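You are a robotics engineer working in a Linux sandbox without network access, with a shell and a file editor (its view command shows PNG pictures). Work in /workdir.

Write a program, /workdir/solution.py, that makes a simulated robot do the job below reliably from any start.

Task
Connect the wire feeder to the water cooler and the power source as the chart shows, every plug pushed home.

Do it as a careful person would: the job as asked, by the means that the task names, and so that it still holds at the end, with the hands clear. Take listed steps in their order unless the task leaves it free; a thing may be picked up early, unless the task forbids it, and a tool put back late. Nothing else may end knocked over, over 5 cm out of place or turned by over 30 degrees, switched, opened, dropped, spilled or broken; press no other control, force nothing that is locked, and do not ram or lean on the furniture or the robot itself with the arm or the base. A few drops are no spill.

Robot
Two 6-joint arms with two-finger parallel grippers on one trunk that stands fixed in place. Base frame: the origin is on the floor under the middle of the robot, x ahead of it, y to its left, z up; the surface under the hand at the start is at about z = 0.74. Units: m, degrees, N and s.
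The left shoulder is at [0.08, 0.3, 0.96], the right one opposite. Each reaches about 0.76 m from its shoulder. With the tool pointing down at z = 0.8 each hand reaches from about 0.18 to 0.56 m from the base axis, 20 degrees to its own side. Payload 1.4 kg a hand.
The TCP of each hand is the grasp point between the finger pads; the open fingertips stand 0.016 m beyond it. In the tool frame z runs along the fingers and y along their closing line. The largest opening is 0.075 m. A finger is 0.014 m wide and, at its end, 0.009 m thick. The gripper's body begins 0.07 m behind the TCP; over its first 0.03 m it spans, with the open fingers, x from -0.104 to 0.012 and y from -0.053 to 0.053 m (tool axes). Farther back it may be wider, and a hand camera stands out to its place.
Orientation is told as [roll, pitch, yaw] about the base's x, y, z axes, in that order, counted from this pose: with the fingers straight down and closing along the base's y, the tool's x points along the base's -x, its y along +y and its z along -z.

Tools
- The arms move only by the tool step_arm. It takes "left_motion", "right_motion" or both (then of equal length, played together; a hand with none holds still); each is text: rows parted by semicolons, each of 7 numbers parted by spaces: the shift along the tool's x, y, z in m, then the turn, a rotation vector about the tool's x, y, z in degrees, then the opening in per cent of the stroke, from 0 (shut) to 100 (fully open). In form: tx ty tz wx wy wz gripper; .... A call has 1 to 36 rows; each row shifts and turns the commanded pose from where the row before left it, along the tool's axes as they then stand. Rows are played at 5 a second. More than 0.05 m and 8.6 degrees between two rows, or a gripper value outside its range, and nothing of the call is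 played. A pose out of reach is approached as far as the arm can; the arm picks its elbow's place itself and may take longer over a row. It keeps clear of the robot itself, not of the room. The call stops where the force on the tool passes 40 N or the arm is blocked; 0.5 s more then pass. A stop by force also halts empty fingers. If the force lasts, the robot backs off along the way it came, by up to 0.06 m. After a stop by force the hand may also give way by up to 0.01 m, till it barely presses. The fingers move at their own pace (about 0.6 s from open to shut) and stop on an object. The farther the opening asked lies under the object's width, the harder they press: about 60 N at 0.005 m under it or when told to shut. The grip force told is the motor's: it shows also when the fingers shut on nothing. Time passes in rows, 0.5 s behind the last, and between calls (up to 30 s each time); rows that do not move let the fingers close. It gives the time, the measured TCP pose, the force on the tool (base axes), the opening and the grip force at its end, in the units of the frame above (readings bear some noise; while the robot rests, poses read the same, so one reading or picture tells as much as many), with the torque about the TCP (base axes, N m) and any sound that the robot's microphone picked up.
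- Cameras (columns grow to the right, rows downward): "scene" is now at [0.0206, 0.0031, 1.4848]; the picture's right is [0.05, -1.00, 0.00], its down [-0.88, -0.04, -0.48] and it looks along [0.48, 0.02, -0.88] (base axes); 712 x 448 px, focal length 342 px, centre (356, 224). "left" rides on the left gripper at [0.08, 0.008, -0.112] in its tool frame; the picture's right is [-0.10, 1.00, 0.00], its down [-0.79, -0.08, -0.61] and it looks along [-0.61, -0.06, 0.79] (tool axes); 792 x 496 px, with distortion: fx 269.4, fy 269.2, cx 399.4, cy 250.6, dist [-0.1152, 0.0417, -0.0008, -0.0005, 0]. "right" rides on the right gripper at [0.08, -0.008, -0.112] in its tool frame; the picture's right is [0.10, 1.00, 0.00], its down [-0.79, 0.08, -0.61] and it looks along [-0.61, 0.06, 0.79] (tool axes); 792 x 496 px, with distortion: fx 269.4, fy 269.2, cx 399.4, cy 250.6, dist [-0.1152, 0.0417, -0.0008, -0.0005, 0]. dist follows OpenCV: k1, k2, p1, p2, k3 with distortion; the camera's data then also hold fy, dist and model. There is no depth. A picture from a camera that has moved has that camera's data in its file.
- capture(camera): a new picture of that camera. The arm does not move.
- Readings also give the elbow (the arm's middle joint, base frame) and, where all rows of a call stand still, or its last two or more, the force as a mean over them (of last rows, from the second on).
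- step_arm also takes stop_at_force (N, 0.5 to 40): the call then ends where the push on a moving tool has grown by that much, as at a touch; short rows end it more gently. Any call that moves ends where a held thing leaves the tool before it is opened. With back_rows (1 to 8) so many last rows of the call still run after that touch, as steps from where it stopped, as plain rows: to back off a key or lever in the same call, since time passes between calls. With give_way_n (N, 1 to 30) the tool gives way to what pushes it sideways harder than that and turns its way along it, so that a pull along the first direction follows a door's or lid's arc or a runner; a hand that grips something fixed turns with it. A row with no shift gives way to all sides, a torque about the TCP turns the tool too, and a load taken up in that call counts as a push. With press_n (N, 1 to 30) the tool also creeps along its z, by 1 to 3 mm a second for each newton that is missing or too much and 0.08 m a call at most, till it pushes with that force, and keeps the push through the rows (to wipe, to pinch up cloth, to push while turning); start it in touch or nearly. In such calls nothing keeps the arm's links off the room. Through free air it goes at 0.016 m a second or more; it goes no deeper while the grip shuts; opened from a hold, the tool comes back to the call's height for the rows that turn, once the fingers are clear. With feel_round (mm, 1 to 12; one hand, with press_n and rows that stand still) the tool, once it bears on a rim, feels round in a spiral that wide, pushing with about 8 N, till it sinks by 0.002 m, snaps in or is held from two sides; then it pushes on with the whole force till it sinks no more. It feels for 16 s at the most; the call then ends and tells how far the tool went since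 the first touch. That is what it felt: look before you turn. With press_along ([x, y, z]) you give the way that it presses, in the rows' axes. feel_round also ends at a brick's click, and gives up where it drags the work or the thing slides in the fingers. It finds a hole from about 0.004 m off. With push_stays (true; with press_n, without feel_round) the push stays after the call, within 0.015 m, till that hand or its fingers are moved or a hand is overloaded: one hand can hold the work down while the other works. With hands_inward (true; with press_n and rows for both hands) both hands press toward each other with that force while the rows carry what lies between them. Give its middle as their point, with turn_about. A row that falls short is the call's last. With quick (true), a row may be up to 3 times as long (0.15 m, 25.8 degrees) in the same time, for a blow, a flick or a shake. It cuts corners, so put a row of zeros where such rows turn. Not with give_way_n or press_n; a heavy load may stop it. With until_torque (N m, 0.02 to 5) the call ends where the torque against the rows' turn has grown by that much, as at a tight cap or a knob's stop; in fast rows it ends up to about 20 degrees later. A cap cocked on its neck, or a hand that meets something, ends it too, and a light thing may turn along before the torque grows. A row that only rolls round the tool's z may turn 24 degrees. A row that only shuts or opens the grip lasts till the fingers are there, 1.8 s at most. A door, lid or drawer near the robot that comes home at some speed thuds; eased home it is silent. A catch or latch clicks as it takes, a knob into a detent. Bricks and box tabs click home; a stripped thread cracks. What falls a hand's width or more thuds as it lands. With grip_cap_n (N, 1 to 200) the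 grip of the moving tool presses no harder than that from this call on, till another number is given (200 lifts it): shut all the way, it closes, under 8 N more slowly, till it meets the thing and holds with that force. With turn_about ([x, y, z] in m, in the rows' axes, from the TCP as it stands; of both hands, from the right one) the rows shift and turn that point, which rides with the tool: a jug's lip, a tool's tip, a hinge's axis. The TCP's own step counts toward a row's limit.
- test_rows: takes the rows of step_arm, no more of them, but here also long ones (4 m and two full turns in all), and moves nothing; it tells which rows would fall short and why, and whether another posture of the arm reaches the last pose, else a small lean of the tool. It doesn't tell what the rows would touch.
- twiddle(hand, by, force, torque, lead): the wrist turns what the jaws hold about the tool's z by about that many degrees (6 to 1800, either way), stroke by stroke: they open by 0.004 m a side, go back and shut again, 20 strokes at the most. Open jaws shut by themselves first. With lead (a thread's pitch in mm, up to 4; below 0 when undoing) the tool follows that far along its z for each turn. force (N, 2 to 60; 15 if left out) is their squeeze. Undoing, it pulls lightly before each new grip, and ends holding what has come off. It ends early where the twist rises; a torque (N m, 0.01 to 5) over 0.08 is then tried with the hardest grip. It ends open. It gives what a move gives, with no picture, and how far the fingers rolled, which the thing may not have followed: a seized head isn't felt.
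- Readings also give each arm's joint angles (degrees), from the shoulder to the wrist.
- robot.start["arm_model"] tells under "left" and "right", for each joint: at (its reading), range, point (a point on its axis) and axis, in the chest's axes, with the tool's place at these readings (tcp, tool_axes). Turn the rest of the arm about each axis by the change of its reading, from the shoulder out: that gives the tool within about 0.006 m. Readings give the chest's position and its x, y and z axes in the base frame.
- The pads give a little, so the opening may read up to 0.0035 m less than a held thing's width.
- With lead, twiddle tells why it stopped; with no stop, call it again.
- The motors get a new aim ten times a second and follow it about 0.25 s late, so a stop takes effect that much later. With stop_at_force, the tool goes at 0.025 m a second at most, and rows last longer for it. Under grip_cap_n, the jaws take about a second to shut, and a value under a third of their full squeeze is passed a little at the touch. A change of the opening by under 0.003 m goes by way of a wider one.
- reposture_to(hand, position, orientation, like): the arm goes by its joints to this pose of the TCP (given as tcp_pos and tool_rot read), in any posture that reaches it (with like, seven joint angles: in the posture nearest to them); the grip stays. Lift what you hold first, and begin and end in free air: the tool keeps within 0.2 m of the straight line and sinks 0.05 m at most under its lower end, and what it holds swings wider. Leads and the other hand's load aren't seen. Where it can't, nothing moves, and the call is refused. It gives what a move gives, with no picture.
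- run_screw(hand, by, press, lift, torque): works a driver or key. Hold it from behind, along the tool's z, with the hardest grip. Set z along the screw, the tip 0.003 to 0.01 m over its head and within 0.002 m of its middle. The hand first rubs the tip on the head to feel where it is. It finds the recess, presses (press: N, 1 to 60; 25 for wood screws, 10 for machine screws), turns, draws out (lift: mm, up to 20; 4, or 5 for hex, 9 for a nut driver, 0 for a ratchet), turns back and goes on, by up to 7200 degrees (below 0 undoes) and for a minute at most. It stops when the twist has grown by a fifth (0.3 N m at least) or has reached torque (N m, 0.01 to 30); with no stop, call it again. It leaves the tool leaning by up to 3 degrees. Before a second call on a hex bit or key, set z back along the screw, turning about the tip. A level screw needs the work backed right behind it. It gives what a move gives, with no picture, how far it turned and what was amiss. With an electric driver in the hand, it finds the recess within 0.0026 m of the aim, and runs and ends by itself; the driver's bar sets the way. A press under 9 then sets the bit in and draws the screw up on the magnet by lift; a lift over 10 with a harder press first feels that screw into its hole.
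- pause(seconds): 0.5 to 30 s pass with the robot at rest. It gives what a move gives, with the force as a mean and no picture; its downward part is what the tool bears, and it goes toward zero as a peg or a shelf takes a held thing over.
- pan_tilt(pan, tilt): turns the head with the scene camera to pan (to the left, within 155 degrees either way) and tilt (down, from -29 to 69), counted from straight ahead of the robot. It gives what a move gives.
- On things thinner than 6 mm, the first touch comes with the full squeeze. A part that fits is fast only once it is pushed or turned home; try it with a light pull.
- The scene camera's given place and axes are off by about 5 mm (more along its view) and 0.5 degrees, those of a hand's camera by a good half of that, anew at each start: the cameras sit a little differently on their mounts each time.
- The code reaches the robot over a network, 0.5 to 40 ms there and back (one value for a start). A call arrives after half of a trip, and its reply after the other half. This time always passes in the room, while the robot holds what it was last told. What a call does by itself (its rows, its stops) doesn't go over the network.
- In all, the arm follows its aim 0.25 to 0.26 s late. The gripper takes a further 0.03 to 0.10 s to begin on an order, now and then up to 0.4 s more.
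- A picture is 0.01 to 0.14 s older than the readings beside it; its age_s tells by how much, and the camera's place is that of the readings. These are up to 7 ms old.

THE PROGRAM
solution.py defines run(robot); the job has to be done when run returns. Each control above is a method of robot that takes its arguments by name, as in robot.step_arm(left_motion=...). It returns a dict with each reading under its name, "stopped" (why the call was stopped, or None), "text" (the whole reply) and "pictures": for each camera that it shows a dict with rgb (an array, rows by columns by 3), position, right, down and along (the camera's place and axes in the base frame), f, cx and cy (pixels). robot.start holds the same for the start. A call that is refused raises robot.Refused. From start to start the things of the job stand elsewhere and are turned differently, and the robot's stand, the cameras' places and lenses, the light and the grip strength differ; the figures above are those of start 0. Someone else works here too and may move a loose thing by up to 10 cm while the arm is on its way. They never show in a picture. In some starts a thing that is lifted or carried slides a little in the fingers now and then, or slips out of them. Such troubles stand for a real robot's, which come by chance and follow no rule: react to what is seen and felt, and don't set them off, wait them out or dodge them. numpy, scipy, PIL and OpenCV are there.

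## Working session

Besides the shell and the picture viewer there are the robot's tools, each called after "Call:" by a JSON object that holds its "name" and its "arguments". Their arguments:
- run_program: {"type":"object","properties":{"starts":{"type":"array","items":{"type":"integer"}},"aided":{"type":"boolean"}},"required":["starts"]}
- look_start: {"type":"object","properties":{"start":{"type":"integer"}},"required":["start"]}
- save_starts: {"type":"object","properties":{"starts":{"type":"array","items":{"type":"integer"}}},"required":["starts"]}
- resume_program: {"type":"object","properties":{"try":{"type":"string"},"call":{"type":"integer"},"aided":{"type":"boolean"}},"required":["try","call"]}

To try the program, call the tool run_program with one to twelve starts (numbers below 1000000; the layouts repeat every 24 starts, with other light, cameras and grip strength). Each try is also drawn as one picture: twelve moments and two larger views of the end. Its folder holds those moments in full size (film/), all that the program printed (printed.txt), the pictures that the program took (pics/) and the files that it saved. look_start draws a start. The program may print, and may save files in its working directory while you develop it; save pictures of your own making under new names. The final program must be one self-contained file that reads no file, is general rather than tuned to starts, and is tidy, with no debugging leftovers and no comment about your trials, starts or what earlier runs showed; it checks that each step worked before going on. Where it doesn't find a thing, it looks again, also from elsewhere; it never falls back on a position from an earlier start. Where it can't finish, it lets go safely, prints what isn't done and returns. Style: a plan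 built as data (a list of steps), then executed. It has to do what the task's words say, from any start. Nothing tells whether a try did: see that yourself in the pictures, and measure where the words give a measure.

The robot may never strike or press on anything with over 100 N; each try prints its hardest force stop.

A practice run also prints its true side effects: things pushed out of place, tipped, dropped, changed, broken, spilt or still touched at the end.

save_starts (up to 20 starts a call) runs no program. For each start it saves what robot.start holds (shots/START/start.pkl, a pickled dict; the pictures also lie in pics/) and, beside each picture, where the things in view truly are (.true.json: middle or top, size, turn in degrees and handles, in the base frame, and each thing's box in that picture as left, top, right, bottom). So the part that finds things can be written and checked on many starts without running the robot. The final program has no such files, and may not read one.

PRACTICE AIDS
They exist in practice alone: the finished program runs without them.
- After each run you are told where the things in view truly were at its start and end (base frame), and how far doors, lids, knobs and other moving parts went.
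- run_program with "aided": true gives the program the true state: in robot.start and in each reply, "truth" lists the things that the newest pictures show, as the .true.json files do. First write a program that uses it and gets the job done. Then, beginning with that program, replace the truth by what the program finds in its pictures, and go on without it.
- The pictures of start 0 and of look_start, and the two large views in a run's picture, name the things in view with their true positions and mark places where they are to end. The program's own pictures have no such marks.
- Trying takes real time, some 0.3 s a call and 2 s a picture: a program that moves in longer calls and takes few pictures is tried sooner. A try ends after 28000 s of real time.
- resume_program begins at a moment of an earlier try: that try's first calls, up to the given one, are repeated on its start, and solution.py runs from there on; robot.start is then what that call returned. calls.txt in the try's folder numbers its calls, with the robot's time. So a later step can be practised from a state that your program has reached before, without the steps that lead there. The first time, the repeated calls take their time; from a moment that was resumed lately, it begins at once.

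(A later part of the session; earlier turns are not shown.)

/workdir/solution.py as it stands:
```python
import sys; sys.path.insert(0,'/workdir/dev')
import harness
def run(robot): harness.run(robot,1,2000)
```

Call:
{"name": "look_start", "arguments": {"start": 12}}

```text
time_s: 0.0
left_tcp_pos: [0.1597, 0.5391, 0.9741]
left_tool_rot: [0.0, -0.2, -0.5]
left_contact_force: [0.1, -0.4, -0.1]
left_ft_torque: [-0.01, -0.01, -0.04]
left_opening: 0.0749
left_grasp_force: 0.0
left_joint angles: [-59.0, 1.3, 0.0, 104.6, 74.0, 89.9, -59.6]
left_elbow: [0.0729, 0.3204, 1.2252]
right_tcp_pos: [0.3992, -0.2996, 0.8845]
right_tool_rot: [0.2, -0.2, 0.1]
right_contact_force: [-1.8, -0.7, 0.4]
right_ft_torque: [0.02, 0.0, 0.02]
right_opening: 0.0751
right_grasp_force: 0.0
right_joint angles: [0.0, 27.1, 0.0, 92.8, 60.0, 89.8, -0.1]
right_elbow: [0.199, -0.2982, 1.1928]
chest position: [0.0001, 0.0001, 0.9599]
chest axes: [[1.0, 0.0, 0.0], [0.0, 1.0, 0.0], [0.0, 0.0, 1.0]]
head pan, tilt: [27.6, 59.5]
pictures: runs/020_start12/pics/000_scene.png, runs/020_start12/pics/000_right.png, runs/020_start12/pics/000_left.png
```

```bash
cd /workdir; ls; ls src dev; wc -l src/*.py dev/harness.py; cat src/p1_model.py
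```

```text
dev
old
pics
runs
shots
solution.py
src
start0
dev:
__pycache__
a.txt
b.txt
ba0.pkl
ba0.py
build.py
c.txt
c1.pkl
c1.py
c2.pkl
c2.py
c2h.pkl
c2h.txt
c2l.pkl
c2s.pkl
c2s.txt
c3.py
c4.py
cam.py
chart.png
d.txt
e1.py
e10.py
e1_013.pkl
e2.pkl
e2.py
e3.py
e3_014_start1.pkl
e3_014_start2.pkl
e3_014_start3.pkl
e3_014_start4.pkl
e4.py
e5.py
e6.py
e7.py
e8.py
e9.py
en.py
f0.py
f1.py
f2.py
f3.py
f4.py
fixes1.pkl
g.png
g2.png
grid.py
grid0.png
grid1.png
grid2.png
grid3.png
harness.py
hv.py
ih.pkl
ih.py
ih2.py
kin.py
last.py
lay.py
mean_left.png
mean_right.png
mount.pkl
pl.py
pu.py
reach.py
sm.py
sol.py
st.py
t1.py
t2.py
t3.py
t4.py
t5.py
tl.py
trk.py
tw.py
views.pkl
w1.py
w2.py
x1.py
x2.py
x2v.py
x3.py
xl.py
zoom.py

src:
p1_model.py
p2_view.py
p3_calib.py
p4_leads.py
p5_motion.py
p6_holds.py
p7_job.py
  296 src/p1_model.py
  189 src/p2_view.py
  235 src/p3_calib.py
  233 src/p4_leads.py
  187 src/p5_motion.py
  152 src/p6_holds.py
  415 src/p7_job.py
  109 dev/harness.py
 1816 total
"""Connect the wire feeder to the water cooler and the power source as the chart shows.

The job is a list of steps (see make_plan), one for each plug. Lengths are in metres and angles in
radians. The arms' readings are some degrees off, so every picture of the machines' front panels
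also refines a calibration, and all planning is done in the calibrated frame.
"""
from dataclasses import dataclass, field, replace

import cv2
import numpy as np
from scipy.sparse.csgraph import dijkstra
from scipy.spatial.transform import Rotation

MM = 1e-3
DEG = np.pi / 180
UP = np.array([0.0, 0.0, 1.0])

# ------------------------------------------------------------------------------ the things

TABLE = 0.74
SOCKET_ROW = TABLE + 0.055
WALL = 0.32  # from the middle of the cooler to the bench's left end

# The chart: each lead joins two sockets, which are ringed in its colour.
CHART = {
    "blue": (("feeder", "IN"), ("cooler", "OUT")),
    "red": (("feeder", "OUT"), ("cooler", "IN")),
    "green": (("feeder", "GAS"), ("power", "GAS")),
    "grey": (("feeder", "CTRL"), ("power", "CTRL")),
    "black": (("feeder", "PLUS"), ("power", "PLUS")),
}


@dataclass
class Design:
    """A machine. Places on its front panel are in mm: to the right of its middle, and above its
    lower row of sockets."""
    width: float
    depth: float
    top: float
    paint: str
    sockets: dict
    screws: tuple
    band: tuple
    prints: tuple = ()
    knobs: tuple = ()


MACHINES = {
    "cooler": Design(0.17, 0.24, 0.94, "blue", {"blue": (-40, 0), "red": (40, 0)},
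                     screws=(72, -33, 99.5), band=(-78, 78, 111, 137),
                     prints=tuple((-56, 56, v - 2.3, v + 2.3) for v in (56, 65, 74.2, 83.3, 92.3))),
    "feeder": Design(0.29, 0.27, 0.94, "",
                     {"blue": (-110, 0), "red": (-55, 60), "green": (0, 0), "grey": (55, 60),
                      "black": (110, 0)},
                     screws=(131, -33, 99), band=(-136.5, 136.5, 110, 136.5)),
    "power": Design(0.20, 0.30, 0.96, "red", {"green": (-62, 0), "grey": (0, 60), "black": (62, 0)},
                    screws=(86, -33, 118), band=(-92, 92, 127.7, 155),
                    prints=((-75.6, -31.4, 95.3, 116.4),), knobs=((56, 103),)),
}
RING_RADIUS = 19.3 * MM


@dataclass
class Lead:
    """A lead and how its plugs are held. The parts of a plug run from its tip backward, each as
    (start, end, radius at the start, radius at the end, look) in mm; the last is the cable."""
    parts: tuple
    radius: float
    pin: float
    hold_at: float
    lean: float

    @property
    def length(self):
        return self.parts[-1][0] * MM

    @property
    def cable_radius(self):
        return self.parts[-1][2] * MM

    @property
    def look(self):
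        return self.parts[-1][4]


def hose(colour):
    return Lead(((0, 14, 3.5, 3.5, "brass"), (14, 23, 8.3, 8.3, "brass"), (23, 56, 9, 9, colour),
                 (56, 68, 4.5, 4.5, colour)), 9 * MM, 14 * MM, 53 * MM, 47 * DEG)


LEADS = {
    "blue": hose("blue"),
    "red": hose("red"),
    "green": hose("green"),
    "grey": Lead(((0, 14, 8.5, 8.5, "neutral"), (14, 46, 11.7, 11.7, "light"), (46, 62, 8.5, 6, "dark"),
                  (62, 74, 4.5, 4.5, "light")), 12 * MM, 14 * MM, 50 * MM, 48.5 * DEG),
    "black": Lead(((0, 20, 6, 6, "brass"), (20, 64, 12.5, 12.5, "dark"), (64, 82, 9.7, 6.5, "dark"),
                   (82, 94, 5, 5, "dark")), 13 * MM, 20 * MM, 62 * MM, 46 * DEG),
}
CABLE_LENGTH = 0.444

# ------------------------------------------------------------------------------ geometry


def unit(v):
    return v / np.linalg.norm(v, axis=-1, keepdims=True)


def spin(axis, angle):
    """Rotation matrices about one coordinate axis."""
    angle = np.asarray(angle, float)
    i, j = (axis + 1) % 3, (axis + 2) % 3
    m = np.zeros(angle.shape + (3, 3))
    m[..., axis, axis] = 1
    m[..., i, i] = m[..., j, j] = np.cos(angle)
    m[..., j, i] = np.sin(angle)
    m[..., i, j] = -np.sin(angle)
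    return m


def turn(vector):
    return Rotation.from_rotvec(vector).as_matrix()


def turn_vector(matrix):
    return Rotation.from_matrix(matrix).as_rotvec()


def apply(axes, v):
    return (axes @ np.asarray(v, float)[..., None])[..., 0]


def grid(*ranges):
    """All combinations of the given values, one to a row."""
    return np.stack(np.meshgrid(*ranges, indexing="ij"), -1).reshape(-1, len(ranges))


@dataclass
class Pose:
    """A place and three axes (the matrix's columns), or an array of them."""
    at: np.ndarray
    axes: np.ndarray

    def __post_init__(self):
        if self.at.shape != self.axes.shape[:-1]:
            shape = np.broadcast_shapes(self.at.shape, self.axes.shape[:-1])
            self.at, self.axes = np.broadcast_to(self.at, shape), np.broadcast_to(self.axes, shape + (3,))

    def __matmul__(self, other):
        return Pose(self.at + apply(self.axes, other.at), self.axes @ other.axes)

    def __getitem__(self, index):
        return Pose(self.at[index], self.axes[index])

    def inverse(self):
        back = np.swapaxes(self.axes, -1, -2)
        return Pose(-apply(back, self.at), back)

    def points(self, local):
        return self.at[..., None, :] + np.asarray(local, float) @ np.swapaxes(self.axes, -1, -2)

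    def moved(self, shift):
        return Pose(self.at + shift, self.axes)

    def nudged(self, twist):
        """Shifted and turned by six numbers in its own axes."""
        return self @ Pose(np.asarray(twist, float)[..., :3], turn(np.asarray(twist, float)[..., 3:]))

    def toward(self, other, share):
        share = np.asarray(share, float)[..., None]
        return Pose(self.at + share * (other.at - self.at),
                    self.axes @ turn(share * turn_vector(self.axes.T @ other.axes)))

    @property
    def ahead(self):
        return self.axes[..., 0]

    @property
    def heading(self):
        return np.arctan2(self.axes[..., 1, 0], self.axes[..., 0, 0])


def level(x, y, z, heading):
    x, y, z, heading = np.broadcast_arrays(x, y, z, heading)
    return Pose(np.stack([x, y, z], -1).astype(float), spin(2, heading))


def on_panel(places):
    """Panel places (mm) in the panel's frame, whose x points into the machine."""
    places = np.asarray(places, float) * MM
    return np.stack([0 * places[..., 0], -places[..., 0], places[..., 1]], -1)


def tool_axes(heading, lean, roll=0.0):
    """Fingers down, leaning toward the heading and rolled about it; the jaws close across it."""
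    return spin(2, heading) @ spin(0, roll) @ spin(1, np.pi - np.asarray(lean, float))


@dataclass
class Box:
    pose: Pose
    low: tuple
    high: tuple

    def distance(self, points):
        middle, half = np.add(self.high, self.low) / 2, np.subtract(self.high, self.low) / 2
        out = np.abs((points - self.pose.at) @ self.pose.axes - middle) - half
        return np.linalg.norm(np.maximum(out, 0), axis=-1) + np.minimum(out.max(-1), 0)

    def hit_by(self, origin, rays):
        """How far each ray goes before it enters the box (infinite if it misses)."""
        origin = (origin - self.pose.at) @ self.pose.axes
        rays = rays @ self.pose.axes + 1e-9
        a, b = (self.low - origin) / rays, (self.high - origin) / rays
        enter, leave = np.minimum(a, b).max(-1), np.maximum(a, b).min(-1)
        return np.where((enter < leave) & (enter > 0), enter, np.inf)


# ------------------------------------------------------------------------------ the robot

SIDES = {"left": 1, "right": -1}
STROKE = 0.075
UPPER_ARM, FOREARM, FOREARM_BEND, WRIST_LINK = 0.26405, 0.25224, 13.76 * DEG, 0.0741
WRIST_TO_TCP = np.array([0.0441, 0.0, 0.1662])
JOINT_RANGE = np.array([[-140, 140], [-88, 118], [2, 175], [-88, 88], [2, 178], [-118, 118]]) * DEG
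JOINT_STIFFNESS = np.array([400, 400, 400, 20, 20, 20])
BASE = level(0, 0, 0, 0)
TRUNK = (Box(BASE, (-0.09, -0.44, 0.805), (0.16, 0.44, 0.862)),
         Box(BASE, (-0.12, -0.12, 0.0), (0.10, 0.12, 0.81)),
         Box(BASE, (-0.12, -0.05, 0.86), (0.03, 0.05, 1.40)))
SHOULDERS = tuple(Box(level(0.06, 0.3 * way, 0.86, 0), (-0.05, -0.05, 0), (0.06, 0.05, 0.1)) for way in (-1, 1))

# Balls (x, y, z, radius in mm, tool frame) that fill one finger, from its pad, and the gripper.
FINGER_BALLS = MM * np.array([
    (0, 4, 11, 7), (-2, 7, -10, 9), (-22, 6, -10, 8), (-4, 12, -36, 12), (-28, 12, -36, 12),
    (-50, 8, -34, 9), (-1, 17, -56, 9), (-45, 17, -56, 9), (-70, 8, -47, 8), (-93, 5, -56, 8),
    (-93, 18, -56, 8)])
GRIPPER_BALLS = MM * np.array(
    [(x, y, -74, 11) for x in (-6, -35, -64, -92) for y in (-43, -15, 15, 43)]
    + [(-88, 0, -92, 16), (-44, 0, -105, 30), (-44, 0, -140, 30), (-44, 0, -175, 30),
       (20, 0, -118, 8), (50, 0, -118, 8), (85, 0, -118, 16)])
WRIST_BALLS = MM * np.array(
    [(x, 22 * np.cos(a), 22 * np.sin(a), 16) for x in (-60, -88) for a in np.arange(6) * np.pi / 3]
    + [(-45, 0, -40, 22), (0, -15, -74, 36), (0, 15, -74, 36)])


def skeleton(side, q):
    """The shoulder, the forearm's frame at the elbow, the wrist's frame and the tool."""
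    q1, q2, q3, q4, q5, q6 = np.moveaxis(np.asarray(q, float), -1, 0)
    plane = spin(2, -q1)
    shoulder = np.array([0.06, 0.3 * SIDES[side], 0.96]) + 0.02 * plane[..., 0]
    elbow = Pose(shoulder + UPPER_ARM * (plane @ spin(1, q2))[..., 2], plane @ spin(1, q2 + q3))
    wrist_axes = plane @ spin(1, q2 + q3 + q4)
    wrist = Pose(elbow.at + FOREARM * (plane @ spin(1, q2 + q3 - FOREARM_BEND))[..., 2]
                 + WRIST_LINK * wrist_axes[..., 2], wrist_axes)
    axes = wrist_axes @ spin(0, np.pi / 2 - q5) @ spin(2, -q6)
    return shoulder, elbow, wrist, Pose(wrist.at + axes @ WRIST_TO_TCP, axes)


def forward(side, q):
    return skeleton(side, q)[-1]


def backward(side, tool):
    """The joint angles for a tool pose, elbow up; not-a-number where it is too far away."""
    wrist = tool.at - tool.axes @ WRIST_TO_TCP - [0.06, 0.3 * SIDES[side], 0.96]
    azimuth = np.arctan2(wrist[..., 1], wrist[..., 0])
    m = spin(2, -azimuth) @ tool.axes
    pitch = np.arctan2(m[..., 0, 2], m[..., 2, 2]) % (2 * np.pi)
    out = np.hypot(wrist[..., 0], wrist[..., 1]) - 0.02 - WRIST_LINK * np.sin(pitch)
    up = wrist[..., 2] - WRIST_LINK * np.cos(pitch)
    with np.errstate(invalid="ignore"):
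        bend = np.arccos((out ** 2 + up ** 2 - UPPER_ARM ** 2 - FOREARM ** 2) / (2 * UPPER_ARM * FOREARM))
    q2 = np.arctan2(out, up) - np.arctan2(FOREARM * np.sin(bend), UPPER_ARM + FOREARM * np.cos(bend))
    q3 = bend + FOREARM_BEND
    return np.stack([-azimuth, q2, q3, pitch - q2 - q3, np.pi / 2 + np.arcsin(np.clip(m[..., 1, 2], -1, 1)),
                     -np.arctan2(m[..., 1, 0], m[..., 1, 1])], -1)


def hand_balls(opening):
    finger = FINGER_BALLS + [0, opening / 2, 0, 0]
    return np.vstack([finger, finger * [1, -1, 1, 1], GRIPPER_BALLS])


def arm_balls(side, q, opening):
    """Centres and radii of balls that fill an arm: the hand's first, the upper arm's last."""
    shoulder, elbow, wrist, tool = skeleton(side, q)
    hand = hand_balls(opening)
    forearm = [(-0.06, 0, z) for z in (0.2, 0.15, 0.1, 0.05)] + [(-0.02, 0, 0)]
    upper = shoulder[..., None, :] + np.array([[0.8], [0.6], [0.4], [0.2]]) * (elbow.at - shoulder)[..., None, :]
    centres = [tool.points(hand[:, :3]), wrist.points(WRIST_BALLS[:, :3]), elbow.points(forearm), upper]
    radii = [hand[:, 3], WRIST_BALLS[:, 3], [0.035, 0.035, 0.038, 0.055, 0.068], [0.04] * 4]
    return np.concatenate(centres, -2), np.concatenate(radii)
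```

```bash
cd /workdir; cat src/p5_motion.py
```

```text
# ------------------------------------------------------------------------------ moving the arms

PARKED = np.array([0, 0, 86, 72, 90, 0]) * DEG
JOINT_LEVER = np.array([0.4, 0.45, 0.35, 0.25, 0.2, 0.12])
ROW_SHIFT, ROW_TURN = 0.048, 8.4 * DEG
FINGER_COUNT = 2 * len(FINGER_BALLS)


class Setback(Exception):
    """Something did not work out; the step can be tried again."""


def other(side):
    return "left" if side == "right" else "right"


def rows_needed(start, end):
    cosine = (np.sum(start.axes * end.axes, (-2, -1)) - 1) / 2
    return np.maximum(np.linalg.norm(end.at - start.at, axis=-1) / ROW_SHIFT,
                      np.arccos(np.clip(cosine, -1, 1)) / ROW_TURN)


class Body:
    """The robot's readings and commands. Its poses are as the arms read them, not calibrated."""

    def __init__(self, robot):
        self.robot = robot
        self.popped = False
        self.note(robot.start)
        self.aim = dict(self.read)
        self.grip = {side: STROKE for side in SIDES}

    def note(self, reply):
        self.read, self.opening, self.force = {}, {}, {}
        for side in SIDES:
            turned = Rotation.from_euler("xyz", reply[side + "_tool_rot"], degrees=True).as_matrix()
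            self.read[side] = Pose(np.array(reply[side + "_tcp_pos"], float), turned @ np.diag([-1.0, 1, -1]))
            self.opening[side] = float(reply[side + "_opening"])
            self.force[side] = np.array(reply[side + "_contact_force"], float)
        self.heard = " ".join(line for line in reply["text"].splitlines() if line.startswith("heard"))
        self.popped |= "pop" in self.heard

    def play(self, side, poses, pace=1.0, rest=0, **options):
        """Takes the commanded pose along straight lines through the poses, then rests for some rows."""
        rows = []
        for pose in poses:
            count = max(1, int(np.ceil(rows_needed(self.aim[side], pose) / pace)))
            line = self.aim[side].toward(pose, np.linspace(0, 1, count + 1))
            steps = line[:-1].inverse() @ line[1:]
            rows += list(np.column_stack([steps.at, turn_vector(steps.axes) / DEG]))
            self.aim[side] = pose
        rows += [np.zeros(6)] * rest
        opening = min(100 * self.grip[side] / STROKE, 100)
        for first in range(0, len(rows), 36):
            text = ";".join(" ".join(f"{value:.5f}" for value in (*row, opening)) for row in rows[first:first + 36])
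            try:
                reply = self.robot.step_arm(**{side + "_motion": text}, **options)
            except self.robot.Refused as refusal:
                self.aim[side] = self.read[side]
                raise Setback(f"a move was refused: {refusal}") from refusal
            self.note(reply)
            if reply["stopped"]:
                self.aim[side] = self.read[side]
                raise Setback(f"the {side} arm stopped: {reply['stopped']}")

    def move(self, side, poses, **options):
        """Like play, but counted from where the tool has got to, which takes out its lag."""
        self.aim[side] = self.read[side]
        self.play(side, poses, **options)

    def set_grip(self, side, opening):
        self.grip[side] = opening
        self.play(side, [], rest=2)


class Room:
    """What one arm has to keep clear of: firm things, and the leads that hang from their sockets."""

    def __init__(self, side, calibration, body, seated):
        self.side, self.calibration, self.seated = side, calibration, seated
        self.firm = [*calibration.boxes(seated), *TRUNK, *SHOULDERS,
                     Box(calibration.panel("cooler"), (-0.5, WALL + 0.02, -1), (1, 1, 1))]
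        self.leads = []
        for colour, machine in seated:
            socket = calibration.socket(machine, colour)
            ends = socket.inverse().points([calibration.socket(name, c).at for c, name in seated if c == colour])[:, 1] / 2
            self.leads.append(Box(socket, (-0.22, min(ends.min(), 0) - 0.02, -0.2), (0, max(ends.max(), 0) + 0.02, 0.005)))
        far = other(side)
        self.far_centres, self.far_radii = calibration.balls(
            far, calibration.true_joints(far, body.read[far]), body.opening[far])

    def clearance(self, q, opening):
        """The least gap between the arm and anything firm. A joint near its limit counts as a gap too."""
        known = np.nan_to_num(q)
        centres, radii = self.calibration.balls(self.side, known, opening)
        gap = np.min([box.distance(centres) for box in self.firm], 0)
        for centre, radius in zip(self.far_centres[FINGER_COUNT::2], self.far_radii[FINGER_COUNT::2]):
            gap = np.minimum(gap, np.linalg.norm(centres - centre, axis=-1) - radius - 0.03)
        gap[..., -len(WRIST_BALLS) - 9:] -= 0.006
        gap[..., -2:] += 0.05
        over_bench = centres[..., 2] - TABLE + 0.03 * (np.arange(len(radii)) < FINGER_COUNT)
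        read = self.calibration.read_joints(self.side, known)
        to_limit = 0.15 * np.minimum(read - JOINT_RANGE[:, 0], JOINT_RANGE[:, 1] - read).min(-1)
        return np.where(np.isnan(q).any(-1), -1, np.minimum((np.minimum(gap, over_bench) - radii).min(-1), to_limit))

    def clearance_at(self, tools, opening):
        return self.clearance(self.calibration.joints(self.side, tools), opening)

    def clearance_of_leads(self, q, opening, tip=None):
        """The least gap between the leads, hanging or lying, and the hand or the lead that it carries."""
        def gap(points):
            return np.min([points[..., 2] - TABLE - 0.025] + [box.distance(points) for box in self.leads], 0)

        centres, radii = self.calibration.balls(self.side, q, opening)
        least = (gap(centres) - radii).min(-1)
        return least if tip is None else np.minimum(least, gap(self.calibration.tool(self.side, q).points([tip]))[..., 0] - 0.04)

    def route(self, start, goal, opening, tip=None, tether=None):
        """Joint angles, a row apart, along a clear way that rises out of the leads and sinks among them upright.

        The tip of a held plug (tool frame) is kept clear too. A tether (place, length) keeps the tool near that place.
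        """
        def gaps(q):
            known = np.nan_to_num(q)
            tools = self.calibration.tool(self.side, known)
            firm = self.clearance(q, opening)
            if tip is not None:
                tips = tools.points([tip])[:, 0]
                firm = np.min([firm, tips[:, 2] - TABLE] + [box.distance(tips) - 0.008 for box in self.firm], 0)
            slack = np.ones(len(q)) if tether is None else tether[1] - np.linalg.norm(tools.at - tether[0], axis=-1)
            return np.stack([firm, self.clearance_of_leads(known, opening, tip) + 0.01, slack], -1)

        def climb_out(q):
            """The way straight up from these joint angles, as far as it is clear and is needed."""
            line = self.calibration.joints(self.side, self.calibration.tool(self.side, q).moved(np.arange(15)[:, None] * 0.01 * UP))
            gap = gaps(line)
            fine = (gap >= np.minimum(gap[0] - 0.003, 0.012))[:, ::2].all(1) & np.r_[True, gap[:-1, 1] < 0.02]
            return np.vstack([q, line[1:np.argmin(np.r_[fine, False])][::-4][::-1]])

        rise, descent = climb_out(start), climb_out(goal)[::-1]
        corners = np.vstack([rise, self.detour(rise[-1], descent[0], gaps), descent])
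        return np.vstack([self.rows_between(a, b) for a, b in zip(corners[:-1], corners[1:])])

    def detour(self, start, goal, gaps):
        """Corners between two sets of joint angles that keep the gaps open; at a pinch, all but that to the leads."""
        def distance(a, b):
            return np.linalg.norm((a - b) * JOINT_LEVER, axis=-1)

        ends = np.array([start, goal])
        at_ends = gaps(ends)

        def clear(q, kinds):
            wanted = np.minimum((at_ends + 0.1 * distance(q[:, None], ends)[..., None]).min(1) - 0.003, 0.02)
            return (gaps(q) >= wanted - [0, 0.007, 0])[:, kinds].all(1)

        for kinds in (slice(None), slice(None, None, 2)):
            share = RANDOM.uniform(size=(300, 1))
            vias = start + share * (goal - start)
            vias += RANDOM.uniform(0, 0.8, (300, 1)) ** 2 * (PARKED - vias) * [0, 1, 1, 1, 0, 0]
            vias += RANDOM.uniform(0.01, 0.06, (300, 1)) * RANDOM.normal(size=(300, 6)) / JOINT_LEVER
            nodes = np.vstack([ends, vias[clear(vias, kinds)][:70]])
            cost = distance(nodes[:, None], nodes) + 0.02
            checked = set()
            for _ in range(250):
                onward = dijkstra(cost, indices=1, return_predecessors=True)[1]
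                if onward[0] < 0:
                    break
                chain = [0]
                while chain[-1] != 1:
                    chain.append(onward[chain[-1]])
                for a, b in set(zip(chain[:-1], chain[1:])) - checked:
                    if not clear(np.linspace(nodes[a], nodes[b], int(cost[a, b] / 0.015) + 2), kinds).all():
                        cost[a, b] = cost[b, a] = np.inf
                        break
                    checked.add((a, b))
                else:
                    return nodes[chain[1:-1]]
        raise Setback(f"the {self.side} arm has no clear way")

    def rows_between(self, start, end):
        line = np.linspace(start, end, 60)
        tools = forward(self.side, line)
        rows = np.r_[0, np.cumsum(rows_needed(tools[:-1], tools[1:]) + 1e-9)]
        marks = np.linspace(0, rows[-1], int(rows[-1] / 0.9) + 2)[1:]
        return start + np.interp(marks, rows, np.linspace(0, 1, 60))[:, None] * (end - start)
```

```bash
cd /workdir; cat src/p6_holds.py
```

```text
# ------------------------------------------------------------------------------ choosing holds

ENOUGH_ROOM = 0.002
PLENTY_OF_ROOM = 0.014
RESTING_BEND = 0.085


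def grasp(spine, radius, lean, roll):
    """The tool that holds a lying lead there, with a fingertip on the bench, and the tool lifted from there."""
    axes = tool_axes(spine.heading, lean, roll)
    upward = (spin(2, spine.heading) @ spin(0, roll))[..., 2]
    height = 0.003 * np.abs(axes[..., 2, 0]) + (radius + 0.003) * np.abs(axes[..., 2, 1]) - 0.017 * axes[..., 2, 2]
    tool = Pose(spine.at + ((TABLE + height - spine.at[..., 2]) / upward[..., 2])[..., None] * upward, axes)
    return tool, tool.moved(0.065 * upward - 0.012 * spine.ahead)


def open_for(radius):
    return 2 * radius + 0.013


@dataclass
class Hold:
    """A way to take a lead off the bench: by its plug, ready for a socket, or to lay it down at another place.

    The spine is the pose on the lead between the fingers, so far behind the plug's tip. A tether (place, length)
    tells where the lead's other end is fixed, and how far from there the hand may go.
    """
    side: str
    colour: str
    sighting: Sighting
    spine: Pose
    behind: float
    radius: float
    lean: float
    roll: float
    merit: float
    tether: tuple = None
    place: Pose = None

    @property
    def lead(self):
        return LEADS[self.colour]

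    def tools_at(self, spine):
        return grasp(spine, self.radius, self.lean, self.roll)


def other_machine(colour, machine):
    return next(name for name, _ in CHART[colour] if name != machine)


def onward(calibration, colour, machine):
    """1 if the lead's other socket is to the left of that in this machine, else -1."""
    far_socket = calibration.socket(other_machine(colour, machine), colour)
    return np.sign((calibration.socket(machine, colour).inverse() @ far_socket).at[1])


def resting_curve(calibration, colour, machine, lengths):
    """Poses, so far along the cable, of a lead that sits in this machine and bends round toward its other one."""
    lead, way = LEADS[colour], onward(calibration, colour, machine)
    angle = np.minimum(lengths / RESTING_BEND, np.pi / 2)
    back = lead.length - lead.pin + RESTING_BEND * np.sin(angle)
    aside = lengths + RESTING_BEND * (1 - np.cos(angle) - angle)
    return calibration.socket(machine, colour) @ level(-back, way * aside, 0, np.pi - way * angle)


def nominal_plug(lead, roll=0.0):
    """Where a plug lies in the tool's frame when it is held ready."""
    tool, _ = grasp(level(0, 0, TABLE + lead.radius, 0), lead.radius, lead.lean, roll)
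    return tool.inverse() @ Pose(np.array([lead.hold_at, 0, TABLE + lead.radius]), spin(0, roll))


def room_to_grasp(room, spine, radius, lean, roll):
    tool, above = grasp(spine, radius, lean, roll)
    opening = open_for(np.max(radius))
    return np.minimum(np.minimum(room.clearance_at(tool, opening), room.clearance_at(above, opening)), PLENTY_OF_ROOM)


def plugging_pose(room, lead, socket, held):
    """The socket, rolled about its axis so that the hand has most room, and how much that is."""
    rolls = np.arange(-50, 51, 5) * DEG
    mouths = socket @ Pose(np.zeros(3), spin(0, rolls))
    gap = np.min([room.clearance_at(mouths.moved(depth * socket.ahead) @ held.inverse(), opening)
                  for depth, opening in ((lead.pin, open_for(lead.radius)), (-0.04, 2 * lead.radius))], 0)
    gap[np.isnan(room.calibration.joints(room.side, mouths.moved(0.04 * socket.ahead) @ held.inverse())).any(1)] = -1
    best = np.argmax(np.minimum(gap, PLENTY_OF_ROOM) - 0.006 * np.abs(rolls))
    return mouths[best], gap[best]


def ready_holds(room, colour, sighting, socket, anchor):
    """The holds from which a plug can be pushed into a socket."""
    lead = LEADS[colour]
    rolls = np.arange(-30, 31, 7.5) * DEG
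    spine = sighting.plug @ level(-lead.hold_at, 0, 0, 0)
    gap = room_to_grasp(room, spine, lead.radius, lead.lean, rolls)
    merit = (gap - 0.012 * np.abs(rolls) - 0.008 * sighting.bench.clutter(lead, spine, lead.radius)
             - 0.03 * (np.linalg.norm(socket.at[:2] - [0.06, 0.3 * SIDES[room.side]]) - 0.5))
    tether = None if anchor is None else (anchor, CABLE_LENGTH + lead.length - lead.hold_at - 0.03)
    return [Hold(room.side, colour, sighting, spine, lead.hold_at, lead.radius, lead.lean, rolls[i], merit[i], tether)
            for i in np.flatnonzero(gap > ENOUGH_ROOM)]


def moving_holds(room, colour, sighting, anchor, rests_in):
    """The holds for laying a lead's end on its resting curve from a machine or, with none, near where it is."""
    lead = LEADS[colour]
    body_end = max(part[1] for part in lead.parts if part[2] * MM > 0.9 * lead.radius) * MM
    on_body = sighting.behind < body_end - 0.004
    usable = np.flatnonzero(sighting.shown & (on_body | (sighting.behind > lead.length + 0.015)))
    usable = np.r_[usable[:8], usable[8:24:2]]
    index, flip, lean, roll = grid(usable, (0, np.pi), np.arange(-20, 41, 20) * DEG, np.arange(-30, 31, 15) * DEG).T
    index = index.astype(int)
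    spine = sighting.spine[index] @ level(0, 0, 0, flip)
    radius = np.where(on_body, lead.radius, lead.cable_radius)[index]
    lengths = CABLE_LENGTH + lead.length - sighting.behind[index] - 0.02
    if anchor is not None:
        lengths = np.where(on_body[index], lengths, np.linalg.norm(spine.at - anchor, axis=1))
    gap = room_to_grasp(room, spine, radius, lean, roll)
    merit = (gap - 0.014 * np.abs(roll) - 0.002 * np.abs(lean) - 0.05 * sighting.behind[index]
             - 0.015 * sighting.bench.clutter(lead, spine, radius) - 0.03)
    place = spine
    if rests_in:
        place = resting_curve(room.calibration, colour, rests_in, lengths) @ level(0, 0, 0, flip)
        merit += 0.3 * room_to_grasp(room, place, radius, lean, roll).clip(-0.06, 0)
    return [Hold(room.side, colour, sighting, spine[i], sighting.behind[index[i]], radius[i], lean[i], roll[i], merit[i],
                 None if anchor is None else (anchor, lengths[i]), place[i]) for i in np.flatnonzero(gap > ENOUGH_ROOM)]


def best_place(hold, rooms, takers):
    """A free place near the hold's own, where one of the takers can then hold the plug ready; or None."""
    lead, room = hold.lead, rooms[hold.side]
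    steps = np.arange(-0.24, 0.241, 0.024)
    dx, dy, swing = grid(steps, steps, np.arange(-90, 91, 15) * DEG).T
    spines = hold.place @ level(dx, dy, hold.spine.at[2] - hold.place.at[2], swing)
    plugs = spines @ hold.spine.inverse() @ hold.sighting.plug
    grips = plugs @ level(-lead.hold_at, 0, 0, 0)
    open_bench = Box(room.calibration.panel("cooler"), (-0.19, -0.9, -1), (-0.06, WALL - 0.03, 1))
    merit = (-0.05 * np.hypot(dx, dy) - 0.006 * np.abs(swing) - 0.15 * open_bench.distance(plugs.at).clip(0)
             - 0.15 * open_bench.distance(spines.at).clip(0)
             - (0.02 - np.min([box.distance(plugs.at) for box in room.firm], 0)).clip(0)
             - 0.3 * (0.03 - np.linalg.norm(spines.at - hold.spine.at, axis=1)).clip(0))
    merit[spines.ahead @ hold.spine.ahead < np.cos(125 * DEG)] = -1
    if hold.tether:
        merit[np.linalg.norm(spines.at - hold.tether[0], axis=1) > hold.tether[1]] = -1
    keep = np.argsort(-merit)[:700]
    spines, grips, merit = spines[keep], grips[keep], merit[keep]
    merit += np.max([room_to_grasp(rooms[side], grips, lead.radius, lead.lean, 0.0).clip(-0.03) for side in takers], 0)
    merit -= 0.005 * sum(hold.sighting.bench.clutter(lead, grips, radius) for radius in (0.0, 0.012, 0.024))
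    gap = room_to_grasp(room, spines, hold.radius, hold.lean, hold.roll)
    merit += np.where(gap > ENOUGH_ROOM, gap, -1)
    return spines[np.argmax(merit)] if merit.max() > -0.5 else None
```

```bash
cd /workdir; cat src/p7_job.py
```

```text
# ------------------------------------------------------------------------------ the job

STILL = level(0, 0, 0, 0)
TRIES = 7
PLUG_MATCH = 0.25
FEELS = 16
TOUCH, NUDGE, PUSHES = 4, 8, (13, 19, 25, 31)  # newtons


class Job:
    def __init__(self, robot):
        self.robot = robot
        self.body = Body(robot)
        mounts = {side: self.body.read[side].inverse() @ View(side, robot.start["pictures"][side]).read for side in SIDES}
        self.calibration = Calibration(self.body.read, mounts)
        self.drift = {side: STILL for side in SIDES}
        self.mounted = set()
        self.arms = []
        self.seated = []
        self.tried = []
        self.lay_outs = 0
        self.hold = None
        self.lifted = False
        self.way_out = {}

    # --- seeing

    def view(self, camera, picture=None):
        """A picture with its pose, its looks and the robot marked in it."""
        view = View(camera, picture or self.robot.capture(camera=camera)["pictures"][camera])
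        if camera in SIDES and camera not in self.mounted and self.body.opening[camera] > STROKE - 0.002:
            if self.calibration.fit_mount(view, STROKE):
                self.mounted.add(camera)
        view.pose = self.calibration.camera(view)
        view.mark_trunk()
        for side in SIDES:
            if side == camera:
                view.mark_hand(self.calibration.mount[side], self.body.opening[side])
            else:
                centres, radii = self.calibration.balls(side, self.joints(side), self.body.opening[side])
                view.mark_balls(centres, radii + 0.008)
        view.classify()
        return view

    def look(self, camera, picture=None, wide=False):
        """A picture that has also been used to correct the calibration."""
        view = self.view(camera, picture)
        if camera == "scene":
            view.shares = self.calibration.find_machines(view)
        view.anchored = self.calibration.update(view, view.robot, wide)
        if camera in SIDES and not view.anchored:
            view.anchored = self.calibration.update(view, view.robot, wide=True)
        if camera in SIDES:
            self.drift[camera] = view.pose @ self.calibration.camera(view).inverse()
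        return view

    def bench(self, camera):
        return Bench(self.look(camera), self.calibration, self.seated)

    def lookout(self, side, wanted):
        """The pose with room for an arm that comes nearest to the wanted (back, left, heading, lean) at the feeder."""
        places = grid(np.arange(0.1, 0.25, 0.03), np.arange(-0.48, 0.49, 0.04), wanted[2] + np.arange(-40, 41, 20) * DEG,
                      np.array([10, 28, 47]) * DEG)
        back, left, heading, lean = places.T
        spots = self.calibration.panel("feeder") @ level(-back, left, 0.11 - 0.06 * lean, heading)
        tools = Pose(spots.at, tool_axes(spots.heading, lean))
        gap = self.room(side).clearance_at(tools, STROKE)
        merit = np.minimum(gap, 0.035) - np.abs(places - wanted) @ [0.05, 0.02, 0.01, 0.01]
        best = np.argmax(np.where(gap > 0.02, merit, -1))
        return (tools[best], merit[best]) if gap[best] > 0.02 else (None, -1)

    def benches(self):
        """The bench as the head sees it, then as a hand sees it toward either end."""
        yield self.bench("scene")
        for way in (1, -1):
            lookouts = {side: self.lookout(side, (0.17, -0.05 * way, 90 * DEG * way, 28 * DEG)) for side in self.arms}
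            side = max(lookouts, key=lambda side: lookouts[side][1])
            if lookouts[side][0] is not None:
                self.go(side, lookouts[side][0])
                bench = self.bench(side)
                self.park(side)
                yield bench

    # --- moving

    def joints(self, side):
        return self.calibration.true_joints(side, self.body.read[side])

    def tool(self, side):
        return self.drift[side] @ self.calibration.true_tool(side, self.body.read[side])

    def as_read(self, side, tool):
        read = self.calibration.read_tool(side, self.drift[side].inverse() @ tool)
        if np.isnan(read.at).any():
            raise Setback(f"a place is out of the {side} arm's reach")
        return read

    def room(self, side):
        return Room(side, self.calibration, self.body, self.seated)

    def go(self, side, goal):
        """Takes an arm by a clear way to a tool pose or to joint angles."""
        if isinstance(goal, Pose):
            goal = self.calibration.joints(side, goal)
        if np.isnan(goal).any():
            raise Setback(f"a place is out of the {side} arm's reach")
        tip = tether = None
        if self.hold is not None and self.hold.side == side:
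            tip, tether = None if self.hold.place else nominal_plug(self.hold.lead).at, self.hold.tether
        route = self.room(side).route(self.joints(side), goal, max(self.body.opening[side], self.body.grip[side]), tip, tether)
        self.drift[side] = STILL
        self.body.move(side, forward(side, self.calibration.read_joints(side, route)), rest=1)
        if np.linalg.norm(self.body.read[side].at - self.body.aim[side].at) > 0.03:
            raise Setback(f"the {side} arm fell short")

    def glide(self, side, *tools, pace=0.5, rest=0):
        self.body.move(side, [self.as_read(side, tool) for tool in tools], pace=pace, rest=rest)

    def settle(self, side, tool, within=0.0007):
        """Glides to a pose, and makes up for what the soft joints leave short."""
        for _ in range(3):
            self.glide(side, tool, rest=1)
            if not within < np.linalg.norm(self.tool(side).at - tool.at) < 0.008:
                break

    def park(self, side):
        missing = PARKED - self.calibration.read_joints(side, self.joints(side))
        if np.abs(missing).max() > 6 * DEG:
            self.go(side, self.joints(side) + missing)

    def loaded(self, side, tool, point, force):
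        """The command that keeps the soft wrist at a pose while a point on the tool pushes with a force."""
        q = backward(side, self.as_read(side, tool))
        places = forward(side, q + 1e-5 * np.vstack([np.zeros(6), np.eye(6)])).points([point])[:, 0]
        torque = (places[1:] - places[0]) / 1e-5 @ force
        return forward(side, q + torque / JOINT_STIFFNESS)

    # --- choosing what to take

    def anchor(self, colour):
        """Where the cable leaves the lead's seated plug, if there is one."""
        for machine in (machine for seated, machine in self.seated if seated == colour):
            lead = LEADS[colour]
            return self.calibration.socket(machine, colour).points([(lead.pin - lead.length, 0, 0)])[0]
        return None

    def free_ends(self, bench, colour, machine):
        """The sightings of the end that is to go into this machine and of the far end; None for one not in view."""
        lead, anchor = LEADS[colour], self.anchor(colour)
        ends = [bench.sighting(lead, plug, match) for plug, match in bench.plugs(lead) if match > PLUG_MATCH]
        ends = sorted((end for end in ends if end.credit > PLUG_MATCH - 0.1), key=lambda end: -end.credit)
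        if anchor is not None:
            ends = [end for end in ends if np.linalg.norm(end.plug.at - anchor) < CABLE_LENGTH + lead.length + 0.01]
            ends = ends or sorted(bench.lost_ends(lead), key=lambda end: -np.linalg.norm(end.plug.at - anchor))
            return (ends[0] if ends else None), None
        if len(ends) < 2:
            ends += [lost for lost in bench.lost_ends(lead) if all(np.linalg.norm(lost.plug.at - end.plug.at) > 0.2 for end in ends)]
        way = onward(self.calibration, colour, machine) * self.calibration.panel(machine).axes[:, 1]
        if len(ends) == 1:
            return (None, ends[0]) if (ends[0].plug.at - ends[0].spine.at[-1]) @ way > 0 else (ends[0], None)
        return sorted(ends[:2], key=lambda end: end.plug.at @ way) or (None, None)

    def is_laid_out(self, far_end, colour, machine):
        """Whether the far plug lies where it can stay while the near one goes into this machine."""
        rest = resting_curve(self.calibration, colour, machine, CABLE_LENGTH + LEADS[colour].length)
        ahead, aside, _ = (rest.inverse() @ far_end.plug).at
        return ahead > -0.1 and abs(aside) < 0.07

    def best_hold(self, holds, rooms, takers):
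        """The best of the holds, shunning those like one that has been tried; or None."""
        def merit(hold):
            alike = [tried for tried in self.tried if (tried.colour, tried.side, bool(tried.place)) == (hold.colour, hold.side, bool(hold.place))
                     and np.linalg.norm(tried.spine.at - hold.spine.at) < 0.025]
            return hold.merit - 0.008 * len(alike) ** 2

        kinds = set()
        for hold in sorted(holds, key=merit, reverse=True):
            if not hold.place:
                return hold
            kind = hold.side, hold.spine.ahead @ hold.sighting.plug.ahead > 0, hold.lean > 10 * DEG
            if kind not in kinds:
                kinds.add(kind)
                place = best_place(hold, rooms, takers or list(rooms))
                if place:
                    return replace(hold, place=place)
        return None

    def choose_hold(self, colour, machine):
        """The next hold on the way to getting a plug of this lead into this machine."""
        lead, anchor, far_machine = LEADS[colour], self.anchor(colour), other_machine(colour, machine)
        for bench in self.benches():
            rooms = {side: self.room(side) for side in self.arms}
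            sockets = {name: self.calibration.socket(name, colour) for name in (machine, far_machine)}
            takers = {name: [side for side in rooms if plugging_pose(rooms[side], lead, socket, nominal_plug(lead))[1] > ENOUGH_ROOM]
                      for name, socket in sockets.items()}
            if not takers[machine]:
                raise Setback("no arm has room at the socket")
            near_end, far_end = self.free_ends(bench, colour, machine)
            hold = None
            if far_end and self.lay_outs < 2 and not self.is_laid_out(far_end, colour, machine):
                holds = [hold for room in rooms.values() for hold in moving_holds(room, colour, far_end, None, machine)]
                hold = self.best_hold(holds, rooms, takers[far_machine])
                self.lay_outs += 1
            if near_end and not hold:
                holds = [hold for room in rooms.values()
                         for hold in moving_holds(room, colour, near_end, anchor, anchor is not None and far_machine)]
                if near_end.match > 0:
                    holds += [hold for side in takers[machine] for hold in ready_holds(rooms[side], colour, near_end, sockets[machine], anchor)]
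                hold = self.best_hold(holds, rooms, takers[machine])
            if hold:
                self.tried.append(hold)
                return hold
        raise Setback("its end is not in view and in reach")

    # --- handling leads

    def aim_again(self, hold):
        """The hold, corrected sideways by a look from close behind."""
        bench, lead = self.bench(hold.side), hold.lead
        if hold.behind > lead.length:
            spine, match = bench.cable_near(lead, hold.spine)
        else:
            plug, match = bench.plug_near(lead, hold.sighting.plug)
            spine = plug @ hold.sighting.plug.inverse() @ hold.spine
        if match > PLUG_MATCH:
            spine = spine.moved((spine.inverse() @ hold.spine).at[0] * spine.ahead)
            if room_to_grasp(self.room(hold.side), spine, hold.radius, hold.lean, hold.roll) > -0.001:
                return replace(hold, spine=spine)
        if bench.shows("wood", hold.spine.points(grid(np.linspace(-0.01, 0.02, 7), [0], [0]))).mean() > 0:
            raise Setback("it is not where it was seen")
        return hold

    def touch_down(self, side, tool, above):
        self.way_out[side] = above
        self.glide(side, tool.toward(above, 0.8), tool.toward(above, 0.35), rest=1)
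        self.glide(side, tool, pace=0.1)

    def pick_up(self, hold):
        """Lifts a lead. Returns where its plug then lies in the tool's frame."""
        side = hold.side
        self.body.grip[side] = open_for(hold.radius)
        self.go(side, hold.tools_at(hold.spine)[1])
        hold = self.aim_again(hold)
        self.touch_down(side, *hold.tools_at(hold.spine))
        self.hold = hold
        self.body.set_grip(side, 0)
        if not -0.0045 < self.body.opening[side] - 2 * hold.radius < 0.002:
            raise Setback("the fingers did not close on it alone")
        held = self.tool(side).inverse() @ hold.spine @ Pose(np.array([hold.behind, 0, 0]), spin(0, hold.roll))
        pitch = np.arctan2(held.ahead[0], held.ahead[2])
        self.lifted = True
        self.glide(side, self.way_out.pop(side))
        return Pose(held.at * [1, 0, 1], spin(1, pitch - np.pi / 2))

    def lay_down(self, spine):
        side = self.hold.side
        tool, above = self.hold.tools_at(spine)
        self.back_away()
        self.go(side, above)
        self.lifted = False
        self.touch_down(side, tool.toward(above, 0.06), above)

    def plug_in(self, machine, held):
        """Takes the held plug to its socket and pushes it home."""
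        side, colour, lead = self.hold.side, self.hold.colour, self.hold.lead

        def mouth_now():
            return plugging_pose(self.room(side), lead, self.calibration.socket(machine, colour), held)[0]

        mouth = mouth_now()
        self.go(side, mouth.moved(0.008 * UP - 0.028 * mouth.ahead) @ held.inverse())
        if not self.look(side).anchored:
            print(f"The {colour} lead: the hand's camera does not make out the panel; going by feel")
        mouth = mouth_now()
        self.way_out[side] = mouth.moved(-0.03 * mouth.ahead) @ held.inverse()
        self.push_home(side, lead, mouth, held)
        self.seated.append((colour, machine))
        self.lifted = False
        self.way_out[side] = self.tool(side).moved(0.035 * mouth.axes[:, 2] - 0.02 * mouth.ahead)

    def push_home(self, side, lead, mouth, held):
        """Feels for the socket with the plug's tip and pushes the plug in till it clicks."""
        frame = level(*mouth.at, mouth.heading)
        deeper = np.array([0.002, 0, 0])

        def tool_at(place):
            return mouth.moved(frame.axes @ place) @ held.inverse()

        def press(place, force):
            """Aims the tip at a place in the socket's frame, bearing on with a force. Returns where it gets to."""
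            self.body.play(side, [self.loaded(side, tool_at(place + wind_up), held.at, force * mouth.ahead) @ lag], pace=0.12)
            return (frame.inverse() @ self.tool(side) @ held).at

        # The rim beside the hole tells how far the plug stands out of the fingers.
        beside = 0.008 * mouth.axes[:, 1] @ frame.axes
        self.settle(side, tool_at(beside - 7 * deeper))
        lag, wind_up = self.body.read[side].inverse() @ self.body.aim[side], np.zeros(3)
        for depth in np.arange(-0.007, 0.0141, 0.0035):
            tip = press(beside + [depth, 0, 0], TOUCH)
            if tip[0] < depth - 0.0015:
                break
        else:
            raise Setback("the plug has slid in the fingers")
        face = tip[0]

        spots = MM * grid([0], np.arange(-7, 7.1, 0.5), np.arange(-8, 9.1, 0.5))
        chance = (1 + np.square((spots - 0.0005 * UP) / 0.0045).sum(1)) ** -3
        for _ in range(FEELS):
            aim = spots[np.argmax(chance)] + [face, 0, 0] + deeper
            tip = touched = press(aim, TOUCH)
            wind_up += (aim - tip) * [0, 1, 1]
            last = face = min(face, tip[0])
            while last + 0.0007 < tip[0] < face + 0.005:
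                last, tip = tip[0], press(tip + deeper, NUDGE)
            if tip[0] >= face + 0.005:
                break
            near = np.square(spots - tip)[:, 1:].sum(1)
            chance *= 1 - 0.9 * np.exp(-near / 0.0015 ** 2)
            if touched[0] > face + 0.0007:
                chance *= 0.1 + np.exp(-near / 0.0025 ** 2)
        else:
            press(tip - 3 * deeper, 0)
            raise Setback("the plug did not find the socket")

        entry = tip
        for force in PUSHES:
            if "snap" not in self.body.heard:
                tip = press([tip[0], *entry[1:]] + deeper, force)
        if "snap" in self.body.heard:
            press(tip, 0)
            return
        for pull in (4, 10, 16, 22):
            if tip[0] > face:
                tip = press(tip - 3 * deeper, -pull)
        raise Setback("the plug did not click home")

    def back_away(self):
        while self.way_out:
            self.glide(*self.way_out.popitem())

    def let_go(self):
        """Opens the fingers, backs away and parks both arms."""
        hold, self.hold, self.lifted = self.hold, None, False
        if hold is not None:
            self.body.set_grip(hold.side, min(STROKE, max(open_for(hold.radius), self.body.opening[hold.side] + 0.008)))
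        self.back_away()
        for side in SIDES:
            self.park(side)

    def clear_hands(self):
        """Puts back what is still held, lets go and parks, in spite of setbacks."""
        for _ in range(4):
            try:
                if self.lifted and self.body.opening[self.hold.side] > 0.004:
                    self.lifted = False
                    self.lay_down(self.hold.spine)
                self.let_go()
                return
            except Setback as setback:
                print(f"Clearing the hands: {setback}")

    # --- the steps

    def get_bearings(self):
        """Finds the machines, and the errors of the cameras and of the arms."""
        pictures = self.robot.start["pictures"]
        self.look("scene", pictures["scene"])
        self.arms = [side for side in SIDES if self.look(side, pictures[side], wide=True).anchored]
        self.clear_hands()
        self.look("scene")
        for side in SIDES:
            tool, _ = self.lookout(side, (0.1, 0.12 * SIDES[side], 0, 47 * DEG))
            try:
                if tool is not None:
                    self.go(side, tool)
                    if self.look(side, wide=True).anchored and side not in self.arms:
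                        self.arms.append(side)
            except Setback as setback:
                print(f"Looking at the panels: {setback}")
            self.clear_hands()

    def connect(self, colour, machine):
        """Brings a plug of this lead into its socket in this machine, unless one sits there."""
        self.tried, self.lay_outs = [], 0
        for _ in range(TRIES):
            if (colour, machine) in self.seated:
                return
            try:
                hold = self.choose_hold(colour, machine)
                held = self.pick_up(hold)
                if hold.place:
                    self.lay_down(hold.place)
                else:
                    self.plug_in(machine, held)
            except Setback as setback:
                print(f"The {colour} lead at the {machine}: {setback}")
            self.clear_hands()

    def report(self):
        for colour, ends in CHART.items():
            for machine, label in ends:
                if (colour, machine) not in self.seated:
                    print(f"Not done: the {colour} lead is not in {label} of the {machine}.")


def make_plan():
    """Each lead goes into the feeder first, which leaves its other end on the outer side. A second round makes good what is missing."""
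    connections = [("connect", colour, machine) for colour, ends in CHART.items() for machine, _ in ends]
    return [("get_bearings",), *connections, *connections, ("report",)]


def run(robot):
    job = Job(robot)
    for action, *details in make_plan():
        getattr(job, action)(*details)
```

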